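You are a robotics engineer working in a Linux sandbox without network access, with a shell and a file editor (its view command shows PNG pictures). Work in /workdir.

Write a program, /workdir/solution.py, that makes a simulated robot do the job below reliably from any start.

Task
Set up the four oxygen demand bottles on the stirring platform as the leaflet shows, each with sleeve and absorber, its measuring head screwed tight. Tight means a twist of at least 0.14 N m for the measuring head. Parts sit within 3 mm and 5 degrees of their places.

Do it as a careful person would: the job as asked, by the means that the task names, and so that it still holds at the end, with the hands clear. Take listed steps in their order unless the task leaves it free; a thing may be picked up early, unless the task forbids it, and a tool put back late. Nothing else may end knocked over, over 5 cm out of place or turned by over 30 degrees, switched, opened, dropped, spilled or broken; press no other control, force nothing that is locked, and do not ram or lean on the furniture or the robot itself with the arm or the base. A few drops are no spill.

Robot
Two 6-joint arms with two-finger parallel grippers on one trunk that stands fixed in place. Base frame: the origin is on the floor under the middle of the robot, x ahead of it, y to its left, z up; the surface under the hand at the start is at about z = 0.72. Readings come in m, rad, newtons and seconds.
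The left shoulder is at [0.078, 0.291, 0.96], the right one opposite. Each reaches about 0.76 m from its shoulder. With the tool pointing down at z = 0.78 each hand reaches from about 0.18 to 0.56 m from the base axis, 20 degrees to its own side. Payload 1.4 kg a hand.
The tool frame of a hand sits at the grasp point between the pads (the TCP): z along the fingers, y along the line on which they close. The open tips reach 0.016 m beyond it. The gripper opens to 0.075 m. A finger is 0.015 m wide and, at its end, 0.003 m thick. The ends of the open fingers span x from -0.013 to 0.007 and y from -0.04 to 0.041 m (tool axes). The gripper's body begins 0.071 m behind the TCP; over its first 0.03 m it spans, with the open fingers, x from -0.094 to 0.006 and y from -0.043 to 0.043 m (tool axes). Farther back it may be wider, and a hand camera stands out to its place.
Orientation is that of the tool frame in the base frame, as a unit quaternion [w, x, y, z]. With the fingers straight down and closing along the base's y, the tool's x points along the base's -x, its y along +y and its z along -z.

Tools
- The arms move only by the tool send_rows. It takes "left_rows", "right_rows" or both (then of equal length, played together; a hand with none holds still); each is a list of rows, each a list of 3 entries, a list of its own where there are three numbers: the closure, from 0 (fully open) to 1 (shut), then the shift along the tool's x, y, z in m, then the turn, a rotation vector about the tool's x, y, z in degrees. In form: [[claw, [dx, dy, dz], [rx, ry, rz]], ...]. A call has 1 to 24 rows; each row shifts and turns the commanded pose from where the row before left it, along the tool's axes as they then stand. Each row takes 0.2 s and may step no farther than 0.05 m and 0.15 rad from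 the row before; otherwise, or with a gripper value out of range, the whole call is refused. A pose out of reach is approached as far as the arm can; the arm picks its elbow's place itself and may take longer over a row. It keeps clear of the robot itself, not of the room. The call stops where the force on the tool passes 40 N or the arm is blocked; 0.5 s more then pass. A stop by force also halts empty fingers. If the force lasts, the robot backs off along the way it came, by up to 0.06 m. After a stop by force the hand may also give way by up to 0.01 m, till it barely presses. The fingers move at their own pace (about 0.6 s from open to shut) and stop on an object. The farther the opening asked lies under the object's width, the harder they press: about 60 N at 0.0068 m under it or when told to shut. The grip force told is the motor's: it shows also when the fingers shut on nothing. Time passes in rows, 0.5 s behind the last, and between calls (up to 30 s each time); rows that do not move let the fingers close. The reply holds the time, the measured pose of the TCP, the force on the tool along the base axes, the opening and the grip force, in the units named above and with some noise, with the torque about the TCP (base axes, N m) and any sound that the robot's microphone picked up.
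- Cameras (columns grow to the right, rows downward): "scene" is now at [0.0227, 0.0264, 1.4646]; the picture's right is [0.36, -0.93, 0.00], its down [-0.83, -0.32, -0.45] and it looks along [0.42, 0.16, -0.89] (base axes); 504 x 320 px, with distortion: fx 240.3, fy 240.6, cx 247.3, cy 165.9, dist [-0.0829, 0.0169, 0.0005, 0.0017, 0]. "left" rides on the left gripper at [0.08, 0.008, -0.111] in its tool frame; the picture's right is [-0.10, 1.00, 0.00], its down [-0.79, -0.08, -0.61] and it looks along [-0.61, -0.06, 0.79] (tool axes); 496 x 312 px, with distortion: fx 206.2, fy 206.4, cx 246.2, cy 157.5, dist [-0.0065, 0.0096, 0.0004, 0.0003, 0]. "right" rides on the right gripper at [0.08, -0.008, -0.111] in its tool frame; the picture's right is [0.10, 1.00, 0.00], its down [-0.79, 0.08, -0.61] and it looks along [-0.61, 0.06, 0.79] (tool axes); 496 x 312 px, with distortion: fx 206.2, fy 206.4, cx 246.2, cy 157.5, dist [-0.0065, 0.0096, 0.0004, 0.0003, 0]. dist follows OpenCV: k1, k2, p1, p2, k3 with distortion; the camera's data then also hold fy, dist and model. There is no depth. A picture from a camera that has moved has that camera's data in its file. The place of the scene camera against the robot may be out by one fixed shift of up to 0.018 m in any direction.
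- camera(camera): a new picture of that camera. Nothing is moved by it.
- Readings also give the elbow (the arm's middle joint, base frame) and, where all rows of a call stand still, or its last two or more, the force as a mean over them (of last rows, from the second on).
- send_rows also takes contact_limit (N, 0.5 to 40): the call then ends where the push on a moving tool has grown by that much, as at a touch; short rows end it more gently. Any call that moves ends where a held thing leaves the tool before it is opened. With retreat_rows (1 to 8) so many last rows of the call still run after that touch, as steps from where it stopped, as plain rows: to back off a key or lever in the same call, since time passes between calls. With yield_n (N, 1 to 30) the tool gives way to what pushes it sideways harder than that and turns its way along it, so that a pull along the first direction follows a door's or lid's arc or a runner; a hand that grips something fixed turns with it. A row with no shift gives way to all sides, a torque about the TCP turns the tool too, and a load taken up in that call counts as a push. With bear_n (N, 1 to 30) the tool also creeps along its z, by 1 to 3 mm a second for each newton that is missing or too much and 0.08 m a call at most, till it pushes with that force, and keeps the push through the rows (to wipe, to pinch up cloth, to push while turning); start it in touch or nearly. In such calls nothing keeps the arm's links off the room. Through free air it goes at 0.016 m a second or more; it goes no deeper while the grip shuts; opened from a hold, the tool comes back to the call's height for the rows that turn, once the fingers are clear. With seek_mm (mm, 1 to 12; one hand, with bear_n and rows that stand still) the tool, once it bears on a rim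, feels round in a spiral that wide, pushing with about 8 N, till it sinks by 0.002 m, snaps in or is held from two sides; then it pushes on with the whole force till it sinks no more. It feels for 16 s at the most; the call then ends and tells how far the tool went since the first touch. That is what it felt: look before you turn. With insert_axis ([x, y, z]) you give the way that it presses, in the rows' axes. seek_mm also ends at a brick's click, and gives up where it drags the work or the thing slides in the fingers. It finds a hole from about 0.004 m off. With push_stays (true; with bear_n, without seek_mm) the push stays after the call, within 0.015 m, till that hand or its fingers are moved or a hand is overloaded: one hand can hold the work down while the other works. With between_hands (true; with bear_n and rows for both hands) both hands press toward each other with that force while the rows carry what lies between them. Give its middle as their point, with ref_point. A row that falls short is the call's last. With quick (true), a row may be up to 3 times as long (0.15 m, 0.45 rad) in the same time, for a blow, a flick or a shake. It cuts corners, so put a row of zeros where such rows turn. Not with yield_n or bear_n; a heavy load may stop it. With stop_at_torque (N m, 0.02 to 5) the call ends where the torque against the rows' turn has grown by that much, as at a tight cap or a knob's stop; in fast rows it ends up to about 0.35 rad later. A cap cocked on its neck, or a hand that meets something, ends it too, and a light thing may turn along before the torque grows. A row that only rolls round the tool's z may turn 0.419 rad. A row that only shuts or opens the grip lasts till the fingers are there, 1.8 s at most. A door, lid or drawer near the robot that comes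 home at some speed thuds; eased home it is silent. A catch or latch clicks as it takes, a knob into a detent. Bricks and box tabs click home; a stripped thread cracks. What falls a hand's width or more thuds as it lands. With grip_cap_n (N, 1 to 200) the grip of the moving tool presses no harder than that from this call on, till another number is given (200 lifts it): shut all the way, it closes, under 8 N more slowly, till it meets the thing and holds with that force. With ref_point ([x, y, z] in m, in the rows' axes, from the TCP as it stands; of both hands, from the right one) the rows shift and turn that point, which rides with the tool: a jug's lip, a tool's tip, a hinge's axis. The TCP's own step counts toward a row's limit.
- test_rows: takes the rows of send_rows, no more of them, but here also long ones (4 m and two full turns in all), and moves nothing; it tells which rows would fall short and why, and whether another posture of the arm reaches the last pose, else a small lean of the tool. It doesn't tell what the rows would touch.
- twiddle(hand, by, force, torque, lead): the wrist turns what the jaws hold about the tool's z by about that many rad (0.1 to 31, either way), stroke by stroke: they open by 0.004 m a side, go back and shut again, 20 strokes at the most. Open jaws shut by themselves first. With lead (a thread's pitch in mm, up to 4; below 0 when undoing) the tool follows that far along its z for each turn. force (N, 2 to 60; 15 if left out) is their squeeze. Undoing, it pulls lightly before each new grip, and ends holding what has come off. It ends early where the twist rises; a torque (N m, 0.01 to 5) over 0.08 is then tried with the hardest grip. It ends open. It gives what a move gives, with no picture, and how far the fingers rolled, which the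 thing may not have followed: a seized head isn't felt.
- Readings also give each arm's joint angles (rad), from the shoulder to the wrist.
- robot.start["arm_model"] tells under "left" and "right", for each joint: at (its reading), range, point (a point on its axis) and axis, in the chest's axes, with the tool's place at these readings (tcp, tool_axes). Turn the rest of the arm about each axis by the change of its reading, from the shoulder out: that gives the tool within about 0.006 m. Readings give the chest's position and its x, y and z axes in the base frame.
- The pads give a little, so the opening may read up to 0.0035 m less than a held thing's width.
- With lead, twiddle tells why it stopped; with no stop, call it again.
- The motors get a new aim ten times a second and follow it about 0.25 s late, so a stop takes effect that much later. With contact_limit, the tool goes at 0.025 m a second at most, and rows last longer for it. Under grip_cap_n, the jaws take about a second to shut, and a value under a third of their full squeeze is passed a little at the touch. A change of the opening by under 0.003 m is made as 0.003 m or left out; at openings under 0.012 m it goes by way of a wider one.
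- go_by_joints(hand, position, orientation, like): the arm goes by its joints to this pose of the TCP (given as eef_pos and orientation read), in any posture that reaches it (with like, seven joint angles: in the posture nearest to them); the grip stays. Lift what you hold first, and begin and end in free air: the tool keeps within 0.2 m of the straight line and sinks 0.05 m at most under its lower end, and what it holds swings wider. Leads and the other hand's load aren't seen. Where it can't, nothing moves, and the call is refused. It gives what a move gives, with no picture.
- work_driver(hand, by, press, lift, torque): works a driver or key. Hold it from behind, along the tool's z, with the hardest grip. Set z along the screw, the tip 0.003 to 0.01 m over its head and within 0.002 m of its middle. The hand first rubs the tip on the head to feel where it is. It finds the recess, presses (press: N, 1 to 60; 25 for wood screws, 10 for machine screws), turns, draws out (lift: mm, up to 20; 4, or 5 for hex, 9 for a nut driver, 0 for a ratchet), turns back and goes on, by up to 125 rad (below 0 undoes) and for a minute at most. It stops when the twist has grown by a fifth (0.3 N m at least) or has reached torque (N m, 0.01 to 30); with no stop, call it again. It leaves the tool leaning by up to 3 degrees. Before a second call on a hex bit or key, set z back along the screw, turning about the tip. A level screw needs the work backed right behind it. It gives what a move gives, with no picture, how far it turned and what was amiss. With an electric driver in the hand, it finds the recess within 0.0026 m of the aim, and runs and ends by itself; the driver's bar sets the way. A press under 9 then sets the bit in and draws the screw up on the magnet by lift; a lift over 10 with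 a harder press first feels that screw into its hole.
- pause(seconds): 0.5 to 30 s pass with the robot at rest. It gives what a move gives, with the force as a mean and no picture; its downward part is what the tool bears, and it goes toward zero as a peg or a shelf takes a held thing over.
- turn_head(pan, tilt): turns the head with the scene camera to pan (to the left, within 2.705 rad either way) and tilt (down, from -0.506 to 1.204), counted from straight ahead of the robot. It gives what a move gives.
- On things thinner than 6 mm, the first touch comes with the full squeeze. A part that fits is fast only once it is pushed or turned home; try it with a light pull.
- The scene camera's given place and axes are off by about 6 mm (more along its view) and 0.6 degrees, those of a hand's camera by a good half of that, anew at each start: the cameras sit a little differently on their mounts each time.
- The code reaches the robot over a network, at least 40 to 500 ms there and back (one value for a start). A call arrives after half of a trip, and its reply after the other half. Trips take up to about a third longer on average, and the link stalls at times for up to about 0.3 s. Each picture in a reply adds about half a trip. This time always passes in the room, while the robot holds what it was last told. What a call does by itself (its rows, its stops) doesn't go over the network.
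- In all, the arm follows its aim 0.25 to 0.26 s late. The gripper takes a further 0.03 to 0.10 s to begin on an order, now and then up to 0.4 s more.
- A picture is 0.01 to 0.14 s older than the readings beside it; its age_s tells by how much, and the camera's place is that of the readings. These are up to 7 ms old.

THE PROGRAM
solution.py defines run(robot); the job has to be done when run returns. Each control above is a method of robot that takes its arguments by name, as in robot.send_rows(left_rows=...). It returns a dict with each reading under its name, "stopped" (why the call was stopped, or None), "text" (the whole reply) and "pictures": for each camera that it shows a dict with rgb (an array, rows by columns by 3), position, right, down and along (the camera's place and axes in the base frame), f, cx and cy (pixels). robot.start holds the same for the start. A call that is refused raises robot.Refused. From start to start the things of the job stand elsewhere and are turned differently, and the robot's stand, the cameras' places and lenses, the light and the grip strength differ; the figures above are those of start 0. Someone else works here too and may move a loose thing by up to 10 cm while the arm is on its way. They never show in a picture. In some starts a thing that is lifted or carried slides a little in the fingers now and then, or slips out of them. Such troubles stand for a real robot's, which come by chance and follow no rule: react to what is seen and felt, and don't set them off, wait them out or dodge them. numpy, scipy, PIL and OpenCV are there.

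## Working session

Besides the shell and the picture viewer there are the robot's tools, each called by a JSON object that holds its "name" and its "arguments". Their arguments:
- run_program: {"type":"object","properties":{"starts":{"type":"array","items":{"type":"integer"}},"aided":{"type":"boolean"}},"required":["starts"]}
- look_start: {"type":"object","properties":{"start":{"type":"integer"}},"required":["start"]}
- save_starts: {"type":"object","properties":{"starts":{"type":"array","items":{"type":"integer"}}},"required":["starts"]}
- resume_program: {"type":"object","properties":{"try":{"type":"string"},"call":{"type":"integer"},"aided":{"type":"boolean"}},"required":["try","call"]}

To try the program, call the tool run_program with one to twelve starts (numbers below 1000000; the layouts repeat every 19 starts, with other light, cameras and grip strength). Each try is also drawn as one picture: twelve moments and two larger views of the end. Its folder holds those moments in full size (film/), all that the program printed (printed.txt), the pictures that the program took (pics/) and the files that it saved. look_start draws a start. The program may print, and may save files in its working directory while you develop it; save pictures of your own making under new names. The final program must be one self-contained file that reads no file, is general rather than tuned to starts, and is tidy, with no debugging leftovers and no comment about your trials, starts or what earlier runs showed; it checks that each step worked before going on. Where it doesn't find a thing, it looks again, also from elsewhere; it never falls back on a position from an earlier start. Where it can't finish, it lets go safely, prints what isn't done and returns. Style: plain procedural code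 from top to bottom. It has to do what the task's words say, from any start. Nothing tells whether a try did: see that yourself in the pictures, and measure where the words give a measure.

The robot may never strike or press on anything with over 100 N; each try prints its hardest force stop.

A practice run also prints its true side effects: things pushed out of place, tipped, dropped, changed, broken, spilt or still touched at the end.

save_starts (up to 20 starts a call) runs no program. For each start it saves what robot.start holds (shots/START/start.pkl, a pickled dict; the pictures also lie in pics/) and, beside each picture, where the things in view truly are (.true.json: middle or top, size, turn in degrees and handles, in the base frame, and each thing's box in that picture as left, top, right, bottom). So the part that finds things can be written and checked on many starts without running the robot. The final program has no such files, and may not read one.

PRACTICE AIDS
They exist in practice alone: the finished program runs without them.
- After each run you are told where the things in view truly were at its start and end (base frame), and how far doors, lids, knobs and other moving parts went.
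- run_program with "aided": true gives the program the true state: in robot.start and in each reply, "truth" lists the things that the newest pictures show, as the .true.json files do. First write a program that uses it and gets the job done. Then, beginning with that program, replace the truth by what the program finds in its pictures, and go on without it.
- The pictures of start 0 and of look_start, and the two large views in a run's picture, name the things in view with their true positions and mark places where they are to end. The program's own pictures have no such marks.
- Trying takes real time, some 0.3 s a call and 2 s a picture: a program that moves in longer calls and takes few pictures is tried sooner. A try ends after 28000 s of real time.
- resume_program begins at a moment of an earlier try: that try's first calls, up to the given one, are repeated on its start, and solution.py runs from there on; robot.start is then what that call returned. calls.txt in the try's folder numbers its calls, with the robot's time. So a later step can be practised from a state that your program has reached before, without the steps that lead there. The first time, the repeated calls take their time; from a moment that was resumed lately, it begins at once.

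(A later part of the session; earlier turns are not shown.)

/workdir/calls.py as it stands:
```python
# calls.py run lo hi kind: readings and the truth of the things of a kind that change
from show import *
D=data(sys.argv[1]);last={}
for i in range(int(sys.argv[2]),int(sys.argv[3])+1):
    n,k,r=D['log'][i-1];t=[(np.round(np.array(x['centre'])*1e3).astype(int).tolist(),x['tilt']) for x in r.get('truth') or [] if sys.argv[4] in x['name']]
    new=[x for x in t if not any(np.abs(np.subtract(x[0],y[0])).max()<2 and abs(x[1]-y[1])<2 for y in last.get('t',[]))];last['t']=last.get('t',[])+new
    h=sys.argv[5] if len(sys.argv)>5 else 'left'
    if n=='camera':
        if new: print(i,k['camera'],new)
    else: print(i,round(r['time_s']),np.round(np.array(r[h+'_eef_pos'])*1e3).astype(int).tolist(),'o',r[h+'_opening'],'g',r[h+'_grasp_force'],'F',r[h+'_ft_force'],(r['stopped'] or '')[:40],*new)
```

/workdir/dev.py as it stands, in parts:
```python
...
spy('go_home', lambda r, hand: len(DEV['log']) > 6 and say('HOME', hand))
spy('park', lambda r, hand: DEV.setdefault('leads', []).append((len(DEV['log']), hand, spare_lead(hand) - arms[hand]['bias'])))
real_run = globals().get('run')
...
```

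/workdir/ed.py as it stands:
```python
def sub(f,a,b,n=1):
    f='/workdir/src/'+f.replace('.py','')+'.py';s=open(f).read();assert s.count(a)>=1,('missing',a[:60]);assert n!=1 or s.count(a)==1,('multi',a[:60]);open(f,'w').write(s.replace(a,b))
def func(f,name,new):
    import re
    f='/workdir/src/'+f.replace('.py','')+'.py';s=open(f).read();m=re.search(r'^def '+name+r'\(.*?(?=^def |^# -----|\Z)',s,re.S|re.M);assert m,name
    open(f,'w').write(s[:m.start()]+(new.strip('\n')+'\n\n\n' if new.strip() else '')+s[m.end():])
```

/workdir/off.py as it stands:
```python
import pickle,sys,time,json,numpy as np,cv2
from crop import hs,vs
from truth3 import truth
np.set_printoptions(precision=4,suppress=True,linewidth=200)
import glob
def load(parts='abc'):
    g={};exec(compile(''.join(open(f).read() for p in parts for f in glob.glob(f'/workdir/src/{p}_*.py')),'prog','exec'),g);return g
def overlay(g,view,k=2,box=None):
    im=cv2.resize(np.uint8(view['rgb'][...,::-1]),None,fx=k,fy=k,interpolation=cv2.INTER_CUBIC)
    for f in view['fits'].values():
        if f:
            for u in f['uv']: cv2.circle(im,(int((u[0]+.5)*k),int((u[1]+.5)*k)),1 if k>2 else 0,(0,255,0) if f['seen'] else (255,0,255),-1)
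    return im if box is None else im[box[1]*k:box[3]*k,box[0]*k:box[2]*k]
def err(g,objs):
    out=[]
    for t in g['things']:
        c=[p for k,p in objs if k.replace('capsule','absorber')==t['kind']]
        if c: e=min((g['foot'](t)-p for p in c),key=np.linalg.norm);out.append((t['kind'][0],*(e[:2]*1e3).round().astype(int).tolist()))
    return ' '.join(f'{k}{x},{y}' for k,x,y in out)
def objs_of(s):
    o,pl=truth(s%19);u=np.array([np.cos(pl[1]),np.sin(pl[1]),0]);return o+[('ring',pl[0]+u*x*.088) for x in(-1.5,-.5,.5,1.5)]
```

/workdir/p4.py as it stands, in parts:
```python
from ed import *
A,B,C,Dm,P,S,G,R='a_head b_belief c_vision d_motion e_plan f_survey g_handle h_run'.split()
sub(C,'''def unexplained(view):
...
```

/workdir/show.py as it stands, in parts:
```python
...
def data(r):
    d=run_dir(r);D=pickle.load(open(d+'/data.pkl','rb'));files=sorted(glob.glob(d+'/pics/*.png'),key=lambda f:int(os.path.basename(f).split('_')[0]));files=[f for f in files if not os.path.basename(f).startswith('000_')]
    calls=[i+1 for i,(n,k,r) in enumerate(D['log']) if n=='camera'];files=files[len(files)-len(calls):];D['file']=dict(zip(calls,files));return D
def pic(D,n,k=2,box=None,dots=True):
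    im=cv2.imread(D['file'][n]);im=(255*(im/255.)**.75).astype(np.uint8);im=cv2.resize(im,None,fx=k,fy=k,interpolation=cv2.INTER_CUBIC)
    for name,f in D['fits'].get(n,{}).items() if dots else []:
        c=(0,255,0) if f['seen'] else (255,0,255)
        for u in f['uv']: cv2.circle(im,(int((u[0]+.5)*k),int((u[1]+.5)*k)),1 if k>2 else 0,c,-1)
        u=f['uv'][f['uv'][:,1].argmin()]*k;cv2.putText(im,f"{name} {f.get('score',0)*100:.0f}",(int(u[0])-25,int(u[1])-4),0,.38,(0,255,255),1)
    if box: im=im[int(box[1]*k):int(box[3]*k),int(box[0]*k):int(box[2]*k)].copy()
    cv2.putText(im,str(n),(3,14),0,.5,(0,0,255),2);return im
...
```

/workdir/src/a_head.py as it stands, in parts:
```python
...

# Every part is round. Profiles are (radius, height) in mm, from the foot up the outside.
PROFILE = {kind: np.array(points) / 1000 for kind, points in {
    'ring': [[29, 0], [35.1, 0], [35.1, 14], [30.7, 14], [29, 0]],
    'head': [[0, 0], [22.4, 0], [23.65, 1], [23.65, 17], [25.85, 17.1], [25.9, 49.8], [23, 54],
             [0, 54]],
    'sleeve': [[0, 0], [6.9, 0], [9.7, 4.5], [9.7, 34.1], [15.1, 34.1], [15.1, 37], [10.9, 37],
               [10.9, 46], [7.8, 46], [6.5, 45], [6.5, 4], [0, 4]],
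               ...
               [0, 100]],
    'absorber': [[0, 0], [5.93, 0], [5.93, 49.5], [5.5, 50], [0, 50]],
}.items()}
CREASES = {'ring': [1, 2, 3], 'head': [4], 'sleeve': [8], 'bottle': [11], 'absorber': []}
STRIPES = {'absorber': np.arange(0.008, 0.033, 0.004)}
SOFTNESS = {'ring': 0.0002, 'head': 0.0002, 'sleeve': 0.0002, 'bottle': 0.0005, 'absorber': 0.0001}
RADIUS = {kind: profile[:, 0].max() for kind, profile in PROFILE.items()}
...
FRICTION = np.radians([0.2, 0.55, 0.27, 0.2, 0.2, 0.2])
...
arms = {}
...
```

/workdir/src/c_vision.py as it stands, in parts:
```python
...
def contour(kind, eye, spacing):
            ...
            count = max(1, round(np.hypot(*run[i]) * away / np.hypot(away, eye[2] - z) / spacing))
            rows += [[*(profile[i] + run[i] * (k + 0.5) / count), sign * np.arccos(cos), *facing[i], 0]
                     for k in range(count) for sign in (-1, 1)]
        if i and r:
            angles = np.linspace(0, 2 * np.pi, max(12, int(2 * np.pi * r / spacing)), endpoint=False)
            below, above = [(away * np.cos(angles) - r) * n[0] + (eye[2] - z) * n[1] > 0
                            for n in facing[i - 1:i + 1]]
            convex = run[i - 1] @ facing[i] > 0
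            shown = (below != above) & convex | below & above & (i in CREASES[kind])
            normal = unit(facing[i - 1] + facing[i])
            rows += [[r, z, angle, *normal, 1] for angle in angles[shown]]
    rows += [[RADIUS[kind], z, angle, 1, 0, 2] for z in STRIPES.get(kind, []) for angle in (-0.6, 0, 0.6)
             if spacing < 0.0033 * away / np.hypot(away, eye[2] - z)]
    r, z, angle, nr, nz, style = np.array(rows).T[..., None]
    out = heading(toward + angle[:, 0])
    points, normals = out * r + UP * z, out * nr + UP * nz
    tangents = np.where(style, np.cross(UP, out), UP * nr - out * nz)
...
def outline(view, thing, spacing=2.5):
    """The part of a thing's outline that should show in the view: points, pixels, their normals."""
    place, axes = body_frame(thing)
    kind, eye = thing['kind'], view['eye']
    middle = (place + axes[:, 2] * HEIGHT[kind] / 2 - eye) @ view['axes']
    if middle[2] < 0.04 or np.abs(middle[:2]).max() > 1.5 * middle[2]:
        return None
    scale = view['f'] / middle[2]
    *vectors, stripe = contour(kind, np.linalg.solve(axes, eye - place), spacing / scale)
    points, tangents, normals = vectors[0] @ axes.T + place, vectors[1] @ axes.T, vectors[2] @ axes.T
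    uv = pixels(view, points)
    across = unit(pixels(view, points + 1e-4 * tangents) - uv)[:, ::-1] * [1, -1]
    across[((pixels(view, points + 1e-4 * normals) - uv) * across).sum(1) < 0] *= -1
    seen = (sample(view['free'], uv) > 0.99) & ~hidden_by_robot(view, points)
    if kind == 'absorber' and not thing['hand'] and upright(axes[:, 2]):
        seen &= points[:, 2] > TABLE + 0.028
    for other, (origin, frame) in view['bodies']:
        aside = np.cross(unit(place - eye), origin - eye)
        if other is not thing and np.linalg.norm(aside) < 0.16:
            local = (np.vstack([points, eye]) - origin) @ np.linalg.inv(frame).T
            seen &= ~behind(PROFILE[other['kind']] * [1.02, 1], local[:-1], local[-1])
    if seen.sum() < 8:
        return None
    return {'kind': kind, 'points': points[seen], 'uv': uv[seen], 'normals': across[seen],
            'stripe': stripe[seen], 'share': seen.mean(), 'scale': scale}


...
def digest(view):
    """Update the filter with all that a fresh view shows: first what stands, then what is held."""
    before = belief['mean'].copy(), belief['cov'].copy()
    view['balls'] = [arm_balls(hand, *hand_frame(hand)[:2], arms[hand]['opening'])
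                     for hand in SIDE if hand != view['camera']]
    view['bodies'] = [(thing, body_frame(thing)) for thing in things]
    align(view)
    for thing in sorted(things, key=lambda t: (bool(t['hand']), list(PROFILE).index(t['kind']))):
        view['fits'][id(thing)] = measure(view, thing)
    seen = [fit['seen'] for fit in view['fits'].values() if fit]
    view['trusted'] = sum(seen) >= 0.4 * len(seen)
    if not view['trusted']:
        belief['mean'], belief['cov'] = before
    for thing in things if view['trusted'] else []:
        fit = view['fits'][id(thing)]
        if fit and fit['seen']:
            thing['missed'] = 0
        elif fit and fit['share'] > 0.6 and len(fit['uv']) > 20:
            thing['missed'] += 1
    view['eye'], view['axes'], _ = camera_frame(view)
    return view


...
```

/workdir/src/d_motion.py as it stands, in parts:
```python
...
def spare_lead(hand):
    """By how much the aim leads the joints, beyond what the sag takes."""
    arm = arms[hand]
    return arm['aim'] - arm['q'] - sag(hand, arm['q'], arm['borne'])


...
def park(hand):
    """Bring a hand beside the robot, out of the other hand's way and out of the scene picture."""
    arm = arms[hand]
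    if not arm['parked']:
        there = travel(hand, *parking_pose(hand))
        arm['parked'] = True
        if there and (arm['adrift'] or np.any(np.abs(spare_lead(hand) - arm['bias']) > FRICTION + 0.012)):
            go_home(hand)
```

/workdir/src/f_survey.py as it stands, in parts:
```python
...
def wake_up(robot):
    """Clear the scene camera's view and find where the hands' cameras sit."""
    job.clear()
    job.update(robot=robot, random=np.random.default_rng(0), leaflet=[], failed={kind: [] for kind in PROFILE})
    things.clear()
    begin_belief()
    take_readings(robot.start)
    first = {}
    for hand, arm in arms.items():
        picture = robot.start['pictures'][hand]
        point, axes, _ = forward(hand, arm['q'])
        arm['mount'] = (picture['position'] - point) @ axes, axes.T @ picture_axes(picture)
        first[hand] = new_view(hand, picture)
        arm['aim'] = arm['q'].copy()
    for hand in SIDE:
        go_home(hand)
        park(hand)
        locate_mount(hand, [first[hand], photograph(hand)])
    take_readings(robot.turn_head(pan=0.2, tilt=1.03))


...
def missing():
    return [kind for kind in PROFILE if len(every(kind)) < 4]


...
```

{"name": "run_program", "arguments": {"starts": [1995,1996,1999,2004], "aided": true}}

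```text
start 1995: the program ran to its end; ended at 3353 s after 1712 calls; force stops 0; side effects: none; picture: runs/039_start1995/film.png
truly, at the start (base frame, m): stirring platform middle [0.564, 0.13, 0.741], turned -86.0 degrees; oxygen demand bottle middle [0.642, 0.442, 0.782], turned 9.0 degrees; rubber sleeve middle [0.463, 0.381, 0.743], turned -30.0 degrees; absorber capsule middle [0.38, 0.062, 0.752], turned -62.0 degrees; oxygen demand bottle middle [0.633, 0.61, 0.782], turned 112.0 degrees; rubber sleeve middle [0.517, 0.396, 0.743], turned -96.0 degrees; absorber capsule middle [0.399, 0.025, 0.752], turned -62.0 degrees; oxygen demand bottle middle [0.502, 0.515, 0.782], turned -10.0 degrees; rubber sleeve middle [0.608, 0.364, 0.743], turned -72.0 degrees; absorber capsule middle [0.419, -0.012, 0.752], turned -62.0 degrees; oxygen demand bottle middle [0.364, 0.433, 0.782], turned 98.0 degrees; rubber sleeve middle [0.486, -0.123, 0.743], turned 152.0 degrees; absorber capsule middle [0.438, -0.049, 0.752], turned -62.0 degrees; measuring head middle [0.31, -0.121, 0.747], turned 170.0 degrees; measuring head middle [0.362, -0.212, 0.747], turned -86.0 degrees; measuring head middle [0.757, -0.218, 0.747], turned 129.0 degrees
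truly, at the end (base frame, m): stirring platform middle [0.564, 0.13, 0.741], turned -86.0 degrees; oxygen demand bottle middle [0.574, -0.002, 0.81], turned -35.0 degrees; oxygen demand bottle middle [0.554, 0.261, 0.81], turned 83.0 degrees; oxygen demand bottle middle [0.56, 0.173, 0.81], turned 149.0 degrees; oxygen demand bottle middle [0.568, 0.085, 0.81], turned -40.0 degrees; rubber sleeve middle [0.575, -0.001, 0.862], turned 162.0 degrees; absorber capsule middle [0.574, -0.001, 0.868], turned -88.0 degrees; measuring head middle [0.326, -0.136, 0.747], turned 51.0 degrees; measuring head middle [0.554, 0.261, 0.886], turned 8.0 degrees; measuring head middle [0.56, 0.173, 0.886], turned 36.0 degrees; measuring head middle [0.568, 0.085, 0.886], turned 171.0 degrees
recover a19 586; recover h6 646; recover h6 653; marked 740; search ['head'] 752; search ['head'] 1066; search ['head'] 1350; search ['head'] 1615; Not done: 1 of the heads not found; 1 of the heads not in place
calls 1712 cpu 348

start 1996: the program ran to its end; ended at 3394 s after 1607 calls; force stops 0; side effects: none; picture: runs/039_start1996/film.png
truly, at the start (base frame, m): stirring platform middle [0.452, 0.237, 0.741], turned -96.0 degrees; oxygen demand bottle middle [0.588, 0.207, 0.782], turned 88.0 degrees; rubber sleeve middle [0.247, 0.451, 0.743], turned 159.0 degrees; absorber capsule middle [0.324, 0.146, 0.752], turned -90.0 degrees; oxygen demand bottle middle [0.507, 0.68, 0.782], turned 178.0 degrees; rubber sleeve middle [0.332, 0.608, 0.743], turned -163.0 degrees; absorber capsule middle [0.324, 0.104, 0.752], turned -90.0 degrees; oxygen demand bottle middle [0.435, 0.585, 0.782], turned 16.0 degrees; rubber sleeve middle [0.485, 0.512, 0.743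], turned 64.0 degrees; absorber capsule middle [0.323, 0.062, 0.752], turned -90.0 degrees; oxygen demand bottle middle [0.576, 0.543, 0.782], turned -159.0 degrees; rubber sleeve middle [0.323, 0.547, 0.743], turned -12.0 degrees; absorber capsule middle [0.323, 0.02, 0.752], turned -90.0 degrees; measuring head middle [0.597, -0.028, 0.747], turned 31.0 degrees; measuring head middle [0.468, -0.037, 0.747], turned -41.0 degrees; measuring head middle [0.489, -0.196, 0.747], turned -15.0 degrees
truly, at the end (base frame, m): stirring platform middle [0.452, 0.237, 0.741], turned -96.0 degrees; oxygen demand bottle middle [0.439, 0.105, 0.81], turned 70.0 degrees; oxygen demand bottle middle [0.457, 0.28, 0.81], turned 116.0 degrees; oxygen demand bottle middle [0.464, 0.367, 0.81], turned 31.0 degrees; rubber sleeve middle [0.44, 0.106, 0.862], turned 7.0 degrees; oxygen demand bottle middle [0.449, 0.192, 0.81], turned -3.0 degrees; measuring head middle [0.449, 0.192, 0.886], turned -66.0 degrees; measuring head middle [0.464, 0.367, 0.886], turned 27.0 degrees; measuring head middle [0.478, -0.203, 0.747], turned 150.0 degrees; measuring head middle [0.457, 0.28, 0.886], turned 165.0 degrees; sleeve holder middle [0.318, 0.35, 0.731], turned -90.0 degrees
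recover h5 712; recover h5 721; marked 721; search ['head'] 724; search ['head'] 990; search ['head'] 1264; search ['head'] 1538; Not done: 1 of the heads not found; 1 of the heads not in place
calls 1607 cpu 346

start 1999: the program ran to its end; ended at 3127 s after 1550 calls; force stops 0; side effects: none; picture: runs/039_start1999/film.png
truly, at the start (base frame, m): stirring platform middle [0.402, 0.016, 0.741], turned -93.0 degrees; oxygen demand bottle middle [0.498, 0.282, 0.782], turned 104.0 degrees; rubber sleeve middle [0.36, 0.258, 0.743], turned 88.0 degrees; absorber capsule middle [0.299, -0.019, 0.752], turned -94.0 degrees; oxygen demand bottle middle [0.579, 0.451, 0.782], turned 118.0 degrees; rubber sleeve middle [0.275, 0.105, 0.743], turned 81.0 degrees; absorber capsule middle [0.296, -0.061, 0.752], turned -94.0 degrees; oxygen demand bottle middle [0.247, 0.349, 0.782], turned -10.0 degrees; rubber sleeve middle [0.315, 0.311, 0.743], turned 94.0 degrees; absorber capsule middle [0.293, -0.103, 0.752], turned -94.0 degrees; oxygen demand bottle middle [0.428, 0.463, 0.782], turned -169.0 degrees; rubber sleeve middle [0.206, -0.138, 0.743], turned 103.0 degrees; absorber capsule middle [0.29, -0.145, 0.752], turned -94.0 degrees; measuring head middle [0.472, -0.32, 0.747], turned 107.0 degrees; measuring head middle [0.349, -0.381, 0.747], turned 80.0 degrees; measuring head middle [0.541, -0.217, 0.747], turned 146.0 degrees
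truly, at the end (base frame, m): stirring platform middle [0.402, 0.016, 0.741], turned -93.0 degrees; oxygen demand bottle middle [0.396, -0.116, 0.81], turned 55.0 degrees; oxygen demand bottle middle [0.404, 0.06, 0.81], turned -30.0 degrees; rubber sleeve middle [0.397, -0.116, 0.862], turned 39.0 degrees; oxygen demand bottle middle [0.407, 0.147, 0.81], turned -140.0 degrees; oxygen demand bottle middle [0.4, -0.028, 0.81], turned 24.0 degrees; absorber capsule middle [0.397, -0.115, 0.868], turned -85.0 degrees; measuring head middle [0.407, 0.147, 0.886], turned 32.0 degrees; measuring head middle [0.4, -0.028, 0.886], turned 77.0 degrees; measuring head middle [0.544, -0.265, 0.747], turned 145.0 degrees; measuring head middle [0.404, 0.06, 0.886], turned 111.0 degrees; yellow stopcock middle [0.265, 0.725, 0.749], turned -90.0 degrees; purple stopcock middle [0.265, 0.765, 0.749], turned -90.0 degrees; green cartridge middle [0.363, 0.705, 0.763], turned -90.0 degrees; orange cartridge middle [0.363, 0.745, 0.763], turned -90.0 degrees; blue cartridge middle [0.363, 0.785, 0.763], turned -90.0 degrees
recover h5 636; recover h5 647; recover h5 654; marked 771; search ['head'] 776; search ['head'] 1034; search ['head'] 1254; search ['head'] 1490; Not done: 1 of the heads not found; 1 of the heads not in place
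calls 1550 cpu 317

start 2004: the program ran to its end; ended at 3416 s after 1720 calls; force stops 0; side effects: none; picture: runs/039_start2004/film.png
truly, at the start (base frame, m): stirring platform middle [0.62, 0.016, 0.741], turned -90.0 degrees; oxygen demand bottle middle [0.598, 0.288, 0.782], turned 90.0 degrees; rubber sleeve middle [0.612, 0.511, 0.743], turned 19.0 degrees; absorber capsule middle [0.468, 0.015, 0.752], turned -122.0 degrees; oxygen demand bottle middle [0.739, 0.485, 0.782], turned 141.0 degrees; rubber sleeve middle [0.36, 0.322, 0.743], turned -94.0 degrees; absorber capsule middle [0.446, -0.021, 0.752], turned -122.0 degrees; oxygen demand bottle middle [0.535, 0.438, 0.782], turned 57.0 degrees; rubber sleeve middle [0.491, 0.198, 0.743], turned -114.0 degrees; absorber capsule middle [0.424, -0.056, 0.752], turned -122.0 degrees; oxygen demand bottle middle [0.403, 0.455, 0.782], turned -128.0 degrees; rubber sleeve middle [0.347, 0.105, 0.743], turned -17.0 degrees; absorber capsule middle [0.401, -0.092, 0.752], turned -122.0 degrees; measuring head middle [0.753, -0.347, 0.747], turned -35.0 degrees; measuring head middle [0.396, -0.164, 0.747], turned 170.0 degrees; measuring head middle [0.632, -0.316, 0.747], turned -176.0 degrees
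truly, at the end (base frame, m): stirring platform middle [0.62, 0.016, 0.741], turned -90.0 degrees; oxygen demand bottle middle [0.621, -0.029, 0.81], turned 46.0 degrees; oxygen demand bottle middle [0.621, -0.116, 0.81], turned 79.0 degrees; oxygen demand bottle middle [0.619, 0.147, 0.81], turned -86.0 degrees; rubber sleeve middle [0.62, -0.028, 0.862], turned -145.0 degrees; absorber capsule middle [0.623, -0.115, 0.868], turned -135.0 degrees; oxygen demand bottle middle [0.619, 0.06, 0.81], turned 103.0 degrees; rubber sleeve middle [0.622, -0.116, 0.862], turned -54.0 degrees; measuring head middle [0.619, 0.147, 0.886], turned -88.0 degrees; measuring head middle [0.406, -0.172, 0.747], turned 148.0 degrees; measuring head middle [0.619, 0.06, 0.886], turned 162.0 degrees; measuring head middle [0.541, -0.272, 0.747], turned 60.0 degrees
recover h1 739; marked 908; search ['head'] 913; search ['head'] 1232; search ['head'] 1601; Not done: 2 of the heads not found; 2 of the heads not in place
calls 1720 cpu 344
```

```bash
cd /workdir; for r in 1995 1996 1999 2004; do echo == $r; grep -E "TOPPLED|HOME|fit |RECOVER|>>|SCREWED" runs/039_start$r/dev.txt | cut -c1-130 | awk '!/fit / || n++<9'; done
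```

```text
== 1995
#104 HOME right
#493 HOME right
#586 RECOVER a19
#646 RECOVER h6
#646 TOPPLED False head [-0. -1. -0.] 6.2634424941758615
#653 RECOVER h6
#653 TOPPLED False head [-0.5   0.87 -0.  ] 7.288238104884817
#705 TOPPLED True head [ 0.5   0.87 -0.  ] 6.122095426795641
#709 HOME left
#740 TOPPLED True head [ 0.  0. -1.] 5.361863106623467
#746 HOME right
#770 fit head 0.98 [ 0.45  -0.243  0.747] [0. 0. 1.]
#777 fit head 1.01 [ 0.45  -0.242  0.747] [0. 0. 1.]
#777 fit head 0.16 [0.17  0.065 0.746] [ 0.77 -0.64 -0.  ]
#777 fit head 0.59 [ 0.328 -0.13   0.747] [0. 0. 1.]
#786 fit head 0.56 [ 0.328 -0.13   0.747] [0. 0. 1.]
#786 fit head 0.27 [0.17  0.205 0.747] [ 0.  0. -1.]
#786 fit head 0.57 [ 0.665 -0.006  0.747] [ 0.  0. -1.]
#796 fit head 0.64 [0.675 0.061 0.747] [ 0.  0. -1.]
#796 fit head 0.27 [0.17  0.205 0.747] [ 0.  0. -1.]
#840 HOME left
#997 HOME right
#1059 HOME right
#1063 SCREWED True h20 1.2
#1065 HOME left
#1076 HOME left
#1202 HOME right
#1305 HOME left
#1347 SCREWED True h5 1.2
#1349 HOME left
#1564 HOME left
#1612 SCREWED True h7 0.7
#1649 HOME left
#1701 HOME right
== 1996
#319 HOME right
#537 HOME left
#582 TOPPLED True head [-0.5   0.87 -0.  ] 6.142757953936827
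#586 HOME left
#589 HOME right
#617 TOPPLED True head [ 0.  0. -1.] 3.3331922355673655
#701 TOPPLED True head [-0.5   0.87 -0.  ] 5.723793160214219
#706 HOME right
#712 RECOVER h5
#712 TOPPLED False head [ 0.  0. -1.] 3.2211849165552056
#715 HOME right
#721 RECOVER h5
#721 TOPPLED False head [ 0.  0. -1.] 4.627030320298164
#742 fit head 1.03 [ 0.334 -0.106  0.746] [-0.53  0.85 -0.  ]
#750 fit head 1.04 [ 0.334 -0.106  0.746] [-0.53  0.85 -0.  ]
#750 fit head 0.57 [ 0.467 -0.194  0.747] [ 0.  0. -1.]
#759 fit head 0.56 [ 0.467 -0.194  0.747] [ 0.  0. -1.]
#759 fit head 0.14 [0.147 0.487 0.746] [ 0.96 -0.27 -0.  ]
#759 fit head 0.24 [0.145 0.505 0.746] [ 0.94  0.34 -0.  ]
#759 fit head 0.14 [0.147 0.487 0.746] [ 0.96 -0.27 -0.  ]
#759 fit head 0.4 [0.552 0.348 0.747] [0. 0. 1.]
#759 fit head 0.52 [0.652 0.254 0.746] [-0.12  0.99 -0.  ]
#855 HOME right
#988 SCREWED True h4 1.6
#1000 HOME left
#1018 HOME right
#1038 HOME left
#1051 HOME left
#1147 HOME right
#1261 SCREWED True h20 1.1
#1263 HOME left
#1323 HOME left
#1497 HOME left
#1529 HOME left
#1534 HOME right
#1536 SCREWED True h7 0.3
#1557 HOME right
== 1999
#462 HOME right
#581 HOME left
#636 RECOVER h5
#636 TOPPLED False head [ 0.  1. -0.] 7.3606712195557975
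#641 HOME right
#647 RECOVER h5
#647 TOPPLED False head [ 0.  0. -1.] 3.995684492306243
#654 RECOVER h5
#654 TOPPLED False head [ 0.  0. -1.] 5.4813944758391395
#686 TOPPLED True head [ 0.5   0.87 -0.  ] 13.141538225838492
#771 TOPPLED True head [ 0.  0. -1.] 5.93607013017105
#794 fit head 0.83 [ 0.253 -0.25   0.746] [-0.01  1.   -0.  ]
#803 fit head 1.02 [ 0.253 -0.249  0.746] [-0.02  1.   -0.  ]
#803 fit head 0.61 [ 0.54  -0.264  0.747] [ 0.  0. -1.]
#812 fit head 0.61 [ 0.54  -0.264  0.747] [ 0.  0. -1.]
#812 fit head 0.48 [0.124 0.512 0.746] [-1.   -0.01 -0.  ]
#812 fit head 0.61 [ 0.54  -0.264  0.747] [ 0.  0. -1.]
#820 fit head 0.62 [ 0.54  -0.264  0.747] [ 0.  0. -1.]
#820 fit head 0.35 [0.13  0.485 0.747] [ 0.  0. -1.]
#820 fit head 0.39 [ 0.311 -0.124  0.746] [-0.98 -0.21 -0.  ]
#1031 SCREWED True h6 0.8
#1044 HOME left
#1215 HOME left
#1251 SCREWED True h20 0.8
#1484 HOME left
#1487 SCREWED True h4 1.5
== 2004
#16 HOME left
#308 HOME right
#716 TOPPLED True head [ 0.5  -0.87 -0.  ] 5.5202905162209435
#739 RECOVER h1
#739 TOPPLED False head [ 0.  0. -1.] 2.937764377547106
#743 HOME right
#833 TOPPLED True head [ 0.  0. -1.] 4.027200086692293
#871 TOPPLED True head [-0. -1. -0.] 8.769133289090204
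#908 TOPPLED True head [ 0.  0. -1.] 6.549678272284581
#912 HOME right
#931 fit head 0.66 [0.725 0.021 0.747] [ 0.  0. -1.]
#939 fit head 0.6 [0.729 0.025 0.747] [0. 0. 1.]
#939 fit head 0.31 [0.11  0.745 0.747] [ 0.  0. -1.]
#939 fit head 0.6 [ 0.538 -0.266  0.747] [ 0.  0. -1.]
#948 fit head 0.61 [ 0.539 -0.266  0.747] [ 0.  0. -1.]
#948 fit head 0.58 [ 0.403 -0.166  0.747] [ 0.  0. -1.]
#950 HOME right
#958 fit head 0.57 [ 0.403 -0.166  0.747] [ 0.  0. -1.]
#958 fit head 0.56 [0.733 0.102 0.747] [0. 0. 1.]
#966 HOME left
#969 fit head 0.53 [0.769 0.132 0.747] [ 0.  0. -1.]
#990 HOME right
#1015 HOME right
#1229 SCREWED True h0 0.4
#1269 HOME right
#1290 HOME right
#1301 HOME left
#1414 >> ['stopped in row 17 (right hand): the arm was blocked; the commanded pose is now the measured one']
#1431 >> ['stopped in row 17 (right hand): the arm was blocked; the commanded pose is now the measured one']
#1457 >> ['stopped in row 17 (right hand): the arm was blocked; the commanded pose is now the measured one']
#1468 >> ['stopped in row 17 (right hand): the arm was blocked; the commanded pose is now the measured one']
#1491 >> ['stopped in row 17 (right hand): the arm was blocked; the commanded pose is now the measured one']
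#1502 >> ['stopped in row 17 (right hand): the arm was blocked; the commanded pose is now the measured one']
#1589 HOME left
#1595 HOME right
#1598 SCREWED True h2 0.9
#1689 HOME left
```

```bash
cd /workdir && python3 - <<'E'
from show import *
import subprocess
for r,ns in (('039_start1995',(777,786)),('039_start1996',(750,759)),('039_start1999',(803,820)),('039_start2004',(939,958))):
    D=data(r);print(r,[n for n in D['file'] if ns[0]<n<=ns[1]])
D=data('039_start1996');last=None
for n,h,l in D['leads']:
    if h=='left' and n<900 and (last is None or np.abs(l-last).max()>1e-4): print(n,(l*1e3).round().astype(int));last=l
E
```

```text
039_start1995 [781, 786]
039_start1996 [755, 759]
039_start1999 [808, 812, 816, 820]
039_start2004 [944, 948, 953, 958]
1 [-6 -4  5  4 -3  9]
5 [-2 -5  6 -1 -3  5]
15 [ -9  -6 -13   9   0   3]
432 [ -3  12 -11  -3   2  -1]
479 [  7  19 -15   1   4  10]
537 [ 1  4 -7  2  2  3]
540 [ 1  4 -7  2  2  5]
553 [ 1  4 -4  3  2  3]
586 [ 3  7 -7  3  2  5]
590 [ 1  7 -6  3  2  5]
602 [ 1  5 -4  3  2  5]
619 [-9  1  0 -3  1  0]
621 [-8  1  1 -2  0 -2]
634 [-6 -1  7 -4  0 -2]
703 [ -3  10 -13   7   5   4]
707 [ -3  10 -12   7   5   4]
712 [ -2  10 -10   7   4   4]
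716 [-1  9 -9  7  4  5]
721 [ 0  9 -8  7  4  4]
733 [-8 -3 -9  9  3  5]
747 [ 0 -2 -5  8  1  2]
757 [-3 -3 -5 11  2  0]
763 [-6 -4 -6 11  0  3]
778 [-14  -8 -17  12   3  -3]
783 [-4 -8  3 10  2  2]
791 [-9 -8  1 10  0  1]
793 [-9 -8  1 10  0 -1]
806 [  3 -11   5  13   4   9]
```

```bash
cd /workdir && python3 - <<'E'
from show import *
ims=[]
for r,ns in (('039_start1995',(781,786)),('039_start1996',(755,759)),('039_start1999',(808,812)),('039_start2004',(944,958))):
    D=data(r);ims+=[pic(D,n,1.6,(130,10,370,200),False) for n in ns]
cv2.imwrite('v/x.png',vs([hs(ims[:4]),hs(ims[4:])]))
E
```

```text
(no output)
```

View /workdir/v/x.png

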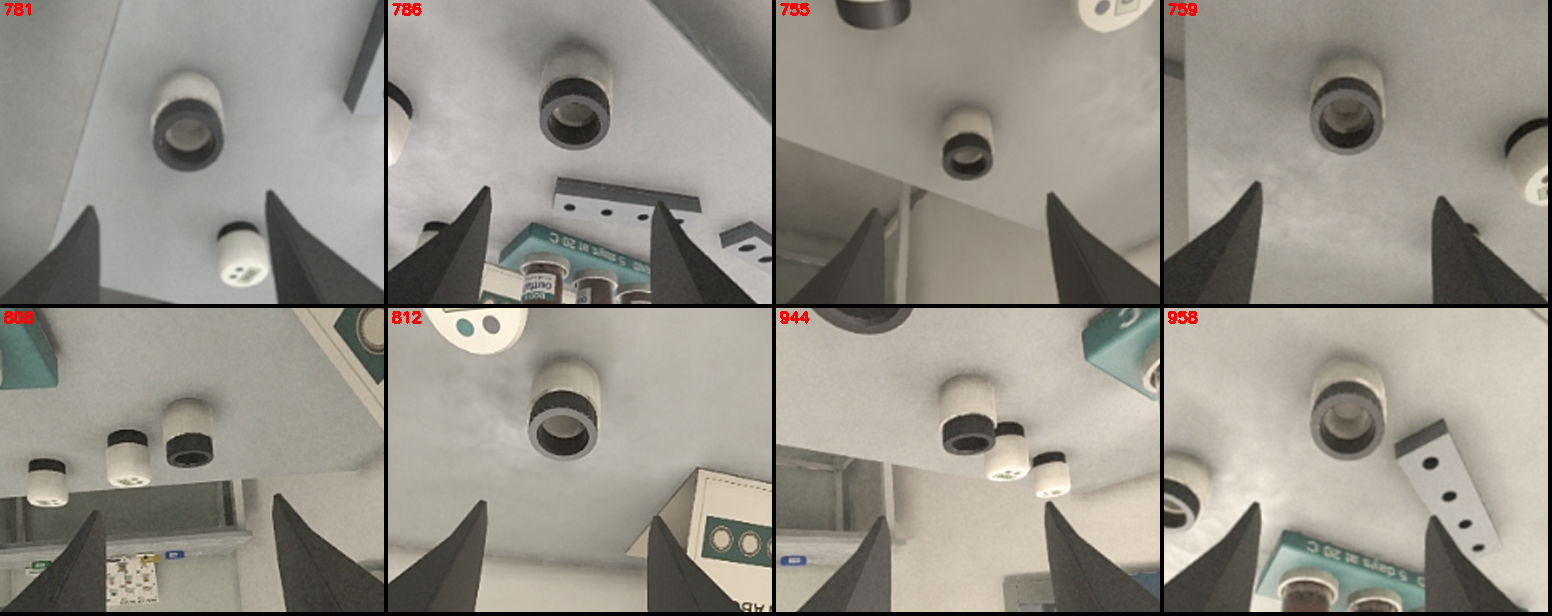

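```bash
cd /workdir && python3 - <<'E'
from ed import *
sub('a_head',"""    'absorber': [[0, 0], [5.93, 0], [5.93, 49.5], [5.5, 50], [0, 50]],
""","""    'absorber': [[0, 0], [5.93, 0], [5.93, 49.5], [5.5, 50], [0, 50]],
    'collar': [[0, 0], [22.4, 0], [23.65, 1], [23.65, 17], [0, 17]],
""")
sub('a_head',"""# Every part is round. Profiles are (radius, height) in mm, from the foot up the outside.
""","""# Every part is round. Profiles are (radius, height) in mm, from the foot up the outside.
# The collar is the dark foot of a head, and all that shows well of one that stands on its top.
KINDS = ('ring', 'head', 'sleeve', 'bottle', 'absorber')
""")
sub('a_head',"'bottle': [11], 'absorber': []}","'bottle': [11]}")
sub('a_head',"""SOFTNESS = {'ring': 0.0002, 'head': 0.0002, 'sleeve': 0.0002, 'bottle': 0.0005, 'absorber': 0.0001}""",
"""SOFTNESS = dict.fromkeys(PROFILE, 0.0002) | {'bottle': 0.0005, 'absorber': 0.0001}""")
sub('c_vision',"(i in CREASES[kind])","(i in CREASES.get(kind, []))")
sub('c_vision',"""    kind, eye = thing['kind'], view['eye']
    middle""","""    kind, eye = 'collar' if axes[2, 2] < -0.9 else thing['kind'], view['eye']
    middle""")
sub('c_vision',"list(PROFILE).index(t['kind'])","KINDS.index(t['kind'])")
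sub('f_survey',"for kind in PROFILE if len","for kind in KINDS if len")
sub('f_survey',"{kind: [] for kind in PROFILE}","{kind: [] for kind in KINDS}")
sub('d_motion',"np.abs(spare_lead(hand) - arm['bias']) > FRICTION + 0.012","np.abs(spare_lead(hand)) > FRICTION + 0.01")
s=open('dev.py').read().replace("spare_lead(hand) - arms[hand]['bias']))","spare_lead(hand)))");open('dev.py','w').write(s)
E
f(){ echo == $1; awk -F'[# ]' -v a=$2 -v b=$3 '$2>=a && $2<=b' runs/039_start$1/dev.txt | grep -v -E "turn [lr]" | sed -E 's/ (r[0-9]|[bsa][0-9]+)!?\b//g' | cut -c1-150; }
f 1995 560 590; f 1995 622 653; f 1996 703 721; f 1999 583 654; f 2004 717 739
```

```text
== 1995
#561 look left ok h5 h7*
#562 look right ok*
#571 look left ok h5 h7*
#572 look right ok*
#572 line_up True err [-0.0, 0.6, 0.9] in hand [5.6, -0.1, -54.7] [ 0.3 -0.2] open 0.011 TRUE [-1.0, 1.0] dz 0.3 tilt 0
#573 lower True [-0.5, -0.7, -2.0]
#574 lower True [0.8, -0.1, 0.3]
#574 let_go 0.011 12.7
#578 look left ok h5 h7
#579 look right ok
#579 seated True [0.0, -0.0, 0.0] [0. 0.] TRUE 0.843 0
#579 CARRY [ 0.4415 -0.0415  0.727 ] left [ 40. -42. -29.] 0.1
#585 look left ok h4 h6 h7 A19!
#586 look left ok h4 h6 h7 A19!
#586 close_in False left [-0.4, 1.5, 36.6]
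#586 take False open 0.037 0.1
#586 RECOVER
== 1995
#622 look right ok A17!*
#623 look left ok h5 h6*
#623 line_up True err [-1.3, 1.1, -1.6] in hand [3.2, -0.0, -54.8] [-0.1  1. ] open 0.011 TRUE [-2.0, 1.0] dz 0.1 tilt 1
#628 look right ok A17!*
#629 look left ok h5 h6*
#629 line_up True err [0.2, 0.4, 0.7] in hand [3.5, 0.0, -54.8] [-0.2  0.6] open 0.011 TRUE [-1.0, 0.0] dz -0.3 tilt 1
#630 lower True [-0.2, -0.8, 3.0]
#632 lower True [2.9, 0.3, -2.5]
#632 let_go 0.011 12.0
#636 look right ok A17!
#637 look left ok h5 h6 A19!
#637 seated True [-0.0, 0.0, 0.0] [0. 0.] TRUE 0.843 0
#642 look scene ok h4 h5 h6 h7
#642 CARRY h6 [ 0.3653 -0.206   0.72  ] None right [52. 65. -1.] 6.3
#645 look right ok h4 H6! h7
#646 look right ok h4 H6 h7
#646 close_in False right h6 [-1.7, 1.6, 50.0]
#646 take False h6 open 0.075 0.1
#646 RECOVER h6
#646 TOPPLED False head [-0. -1. -0.] 6.2634424941758615
#649 look scene ok h4 h5 H6 h7
#649 CARRY h6 [ 0.3653 -0.206   0.72  ] None right [-40. -47.  17.] 7.3
#652 look right ok h4! H6 h7
#653 look right ok h4 H6 h7
#653 close_in False right h6 [4.2, -2.9, 49.1]
#653 take False h6 open 0.075 0.1
#653 RECOVER h6
#653 TOPPLED False head [-0.5   0.87 -0.  ] 7.288238104884817
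== 1996
#706 HOME right
#707 look scene ok h4 h5! h6 h7
#707 CARRY h5 [ 0.3394 -0.1167  0.7467] None right [-128.   25.   70.] 3.2
#711 look right ok h4 H5 h7
#712 look right ok h4 H5 h7
#712 close_in False right h5 [1.5, -0.9, 48.6]
#712 take False h5 open 0.0746 0.1
#712 RECOVER h5
#712 TOPPLED False head [ 0.  0. -1.] 3.2211849165552056
#715 HOME right
#716 look scene ok h4 h5 h6 h7
#716 CARRY h5 [ 0.3393 -0.1163  0.7467] None right [140.  33. 102.] 4.6
#720 look right ok h4 H5!
#721 look right ok h4 H5!
#721 close_in False right h5 [-1.7, -0.7, 49.1]
#721 take False h5 open 0.0746 0.0
#721 RECOVER h5
#721 TOPPLED False head [ 0.  0. -1.] 4.627030320298164
== 1999
#584 look scene ok h4 h5 h6 h7
#584 CARRY h5 [ 0.3459 -0.2497  0.72  ] None right [52. 58. 12.] 7.4
#588 look right ok h5 h6 h7 A19!
#592 look right ok h5 h6 h7
#597 close_in True right h5 [-0.1, -0.6, -1.2]
#599 take True h5 open 0.0502 59.0
#616 look right ok h5* h6
#617 look left ok h4
#621 look right ok h5* h6
#622 look left ok h4
#623 look right ok h5* h6
#624 look left ok h4
#625 look right ok h5* h6
#626 look left ok h4
#627 look right ok h5* h6
#628 look left ok h4
#628 line_up False h5 err [2.0, -1.5, 6.2] in hand [-3.3, 0.1, -37.7] [0.1 1.1] open 0.0502
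#631 lower False [3.3, -0.9, 22.6]
#631 let_go 0.0502 59.3
#635 look right ok h4 H5! h6
#636 look left ok h4 H5
#636 RECOVER h5
#636 TOPPLED False head [ 0.  1. -0.] 7.3606712195557975
#641 HOME right
#642 look scene ok h4 h5 h6 h7
#642 CARRY h5 [ 0.2573 -0.2599  0.7459] None right [-128.   -4.   55.] 4.0
#646 look right ok! H5! h6 h7 B12!
#647 look right ok H5! h6 h7 B12!
#647 close_in False right h5 [3.9, -1.3, 50.1]
#647 take False h5 open 0.075 0.0
#647 RECOVER h5
#647 TOPPLED False head [ 0.  0. -1.] 3.995684492306243
#649 look scene ok h4 h5 h6 h7
#649 CARRY h5 [ 0.2564 -0.26    0.7459] None right [-128.    4.   55.] 5.5
#653 look right ok H5 h6 h7 B12!
#654 look right ok H5 h6 h7 B12!
#654 close_in False right h5 [-0.4, -2.8, 49.9]
#654 take False h5 open 0.075 0.1
#654 RECOVER h5
#654 TOPPLED False head [ 0.  0. -1.] 5.4813944758391395
== 2004
#721 look scene ok h0 h1 h2 h3 r11 r12! r13 r14
#721 CARRY h1 [ 0.3763 -0.1395  0.7464] None right [-128.   35.   47.] 2.9
#726 look right ok h1 h3 r14
#739 close_in False right h1 [-1.8, -2.4, 49.6]
#739 take False h1 open 0.075 0.1
#739 RECOVER h1
#739 TOPPLED False head [ 0.  0. -1.] 2.937764377547106
```

```bash
cd /workdir && python3 - <<'E'
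from show import *
ims=[]
for r,ns in (('039_start1995',(585,646)),('039_start1996',(711,720)),('039_start1999',(627,635,646)),('039_start2004',(726,))):
    D=data(r);ims+=[pic(D,n,1.5,(120,20,380,240),True) for n in ns]
cv2.imwrite('v/x.png',vs([hs(ims[:4]),hs(ims[4:])]))
E
python3 calls.py 039_start1999 612 633 head right; python3 calls.py 039_start2004 724 739 head right; python3 calls.py 039_start1995 580 586 capsule left;  python3 calls.py 039_start1995 642 646 head right
```

```text
612 981 [254, -224, 757] o 0.0502 g 59.0 F [-3.8, 0.5, 10.0]  ([472, -320, 747], 0) ([349, -381, 747], 0) ([541, -217, 747], 0) ([259, -231, 760], 90)
613 982 [254, -224, 757] o 0.0502 g 59.1 F [-0.9, 2.4, 10.9] 
614 983 [254, -224, 757] o 0.0502 g 58.9 F [-0.6, 3.7, 11.1] 
615 984 [254, -224, 756] o 0.0502 g 59.3 F [-2.5, 2.2, 11.5] 
618 986 [254, -224, 756] o 0.0502 g 58.7 F [-0.5, 4.1, 12.1] 
619 987 [254, -224, 755] o 0.0502 g 59.0 F [0.0, 3.2, 11.7] 
620 988 [254, -224, 755] o 0.0502 g 59.0 F [-1.3, 0.9, 13.4] 
629 993 [254, -223, 755] o 0.0502 g 59.3 F [-2.6, -0.1, 22.3] 
630 996 [255, -224, 756] o 0.0502 g 57.9 F [-3.1, 1.8, 25.9] 
631 999 [255, -224, 756] o 0.0502 g 59.3 F [-4.4, 2.4, 29.0] 
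632 1000 [256, -224, 759] o 0.0502 g 59.0 F [-1.0, 4.0, 10.7] 
633 1002 [253, -228, 761] o 0.0749 g 0.1 F [-1.8, 1.5, 11.2] 
724 1143 [390, -167, 791] o 0.075 g 0.1 F [2.3, 0.5, -0.6]  ([753, -347, 747], 0) ([392, -170, 746], 90) ([632, -316, 747], 0) ([561, -226, 747], 0)
725 1144 [390, -167, 791] o 0.075 g 0.1 F [-0.2, -0.8, 1.8] 
727 1146 [388, -166, 790] o 0.075 g 0.2 F [-0.3, -2.7, 1.0] 
728 1147 [391, -164, 749] o 0.0748 g 0.0 F [-3.5, -4.2, 8.3] 
729 1148 [392, -164, 749] o 0.0745 g 0.1 F [-1.8, 0.4, 9.1] 
730 1150 [393, -164, 749] o 0.0745 g 0.0 F [-1.4, 0.0, 9.8] 
731 1151 [393, -164, 748] o 0.0745 g 0.0 F [-1.6, -1.0, 10.3] 
732 1152 [393, -164, 749] o 0.0748 g 0.1 F [-2.6, -3.1, 9.4] 
733 1153 [393, -164, 749] o 0.0748 g 0.0 F [-1.0, 0.9, 9.3] 
734 1154 [393, -164, 749] o 0.0748 g 0.0 F [-1.8, -1.0, 8.8] 
735 1155 [393, -164, 749] o 0.0748 g 0.1 F [-0.7, 0.3, 8.9] 
736 1156 [393, -164, 749] o 0.0748 g 0.0 F [-1.3, 1.1, 8.0] 
737 1157 [393, -164, 749] o 0.0748 g 0.0 F [-2.8, -1.7, 7.5] 
738 1158 [393, -164, 749] o 0.075 g 0.0 F [-2.3, -2.5, 7.9] 
739 1160 [386, -170, 790] o 0.075 g 0.1 F [1.4, 1.7, -3.5] 
580 828 [564, 85, 944] o 0.037 g 0.0 F [-4.0, 0.4, -1.6]  ([555, 262, 868], 0) ([562, 173, 868], 0) ([565, 86, 868], 0)
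581 830 [564, 85, 944] o 0.037 g 0.0 F [-3.5, 1.5, -0.9] 
582 831 [564, 85, 944] o 0.037 g 0.0 F [-3.9, 0.9, -0.4] 
583 836 [331, 40, 895] o 0.037 g 0.1 F [-4.0, 3.3, -0.2] 
584 839 [433, -48, 822] o 0.037 g 0.1 F [-3.0, 2.6, 1.6] 
585 left [([436, -47, 752], 0)]
642 scene [([310, -121, 747], 0), ([362, -212, 747], 0), ([757, -218, 747], 0)]
643 958 [99, -541, 1029] o 0.075 g 0.1 F [1.4, -0.8, 0.3] 
644 963 [361, -208, 809] o 0.075 g 0.1 F [-1.7, 0.0, 1.4]  ([446, -249, 747], 0)
645 right [([632, -140, 747], 0)]
```

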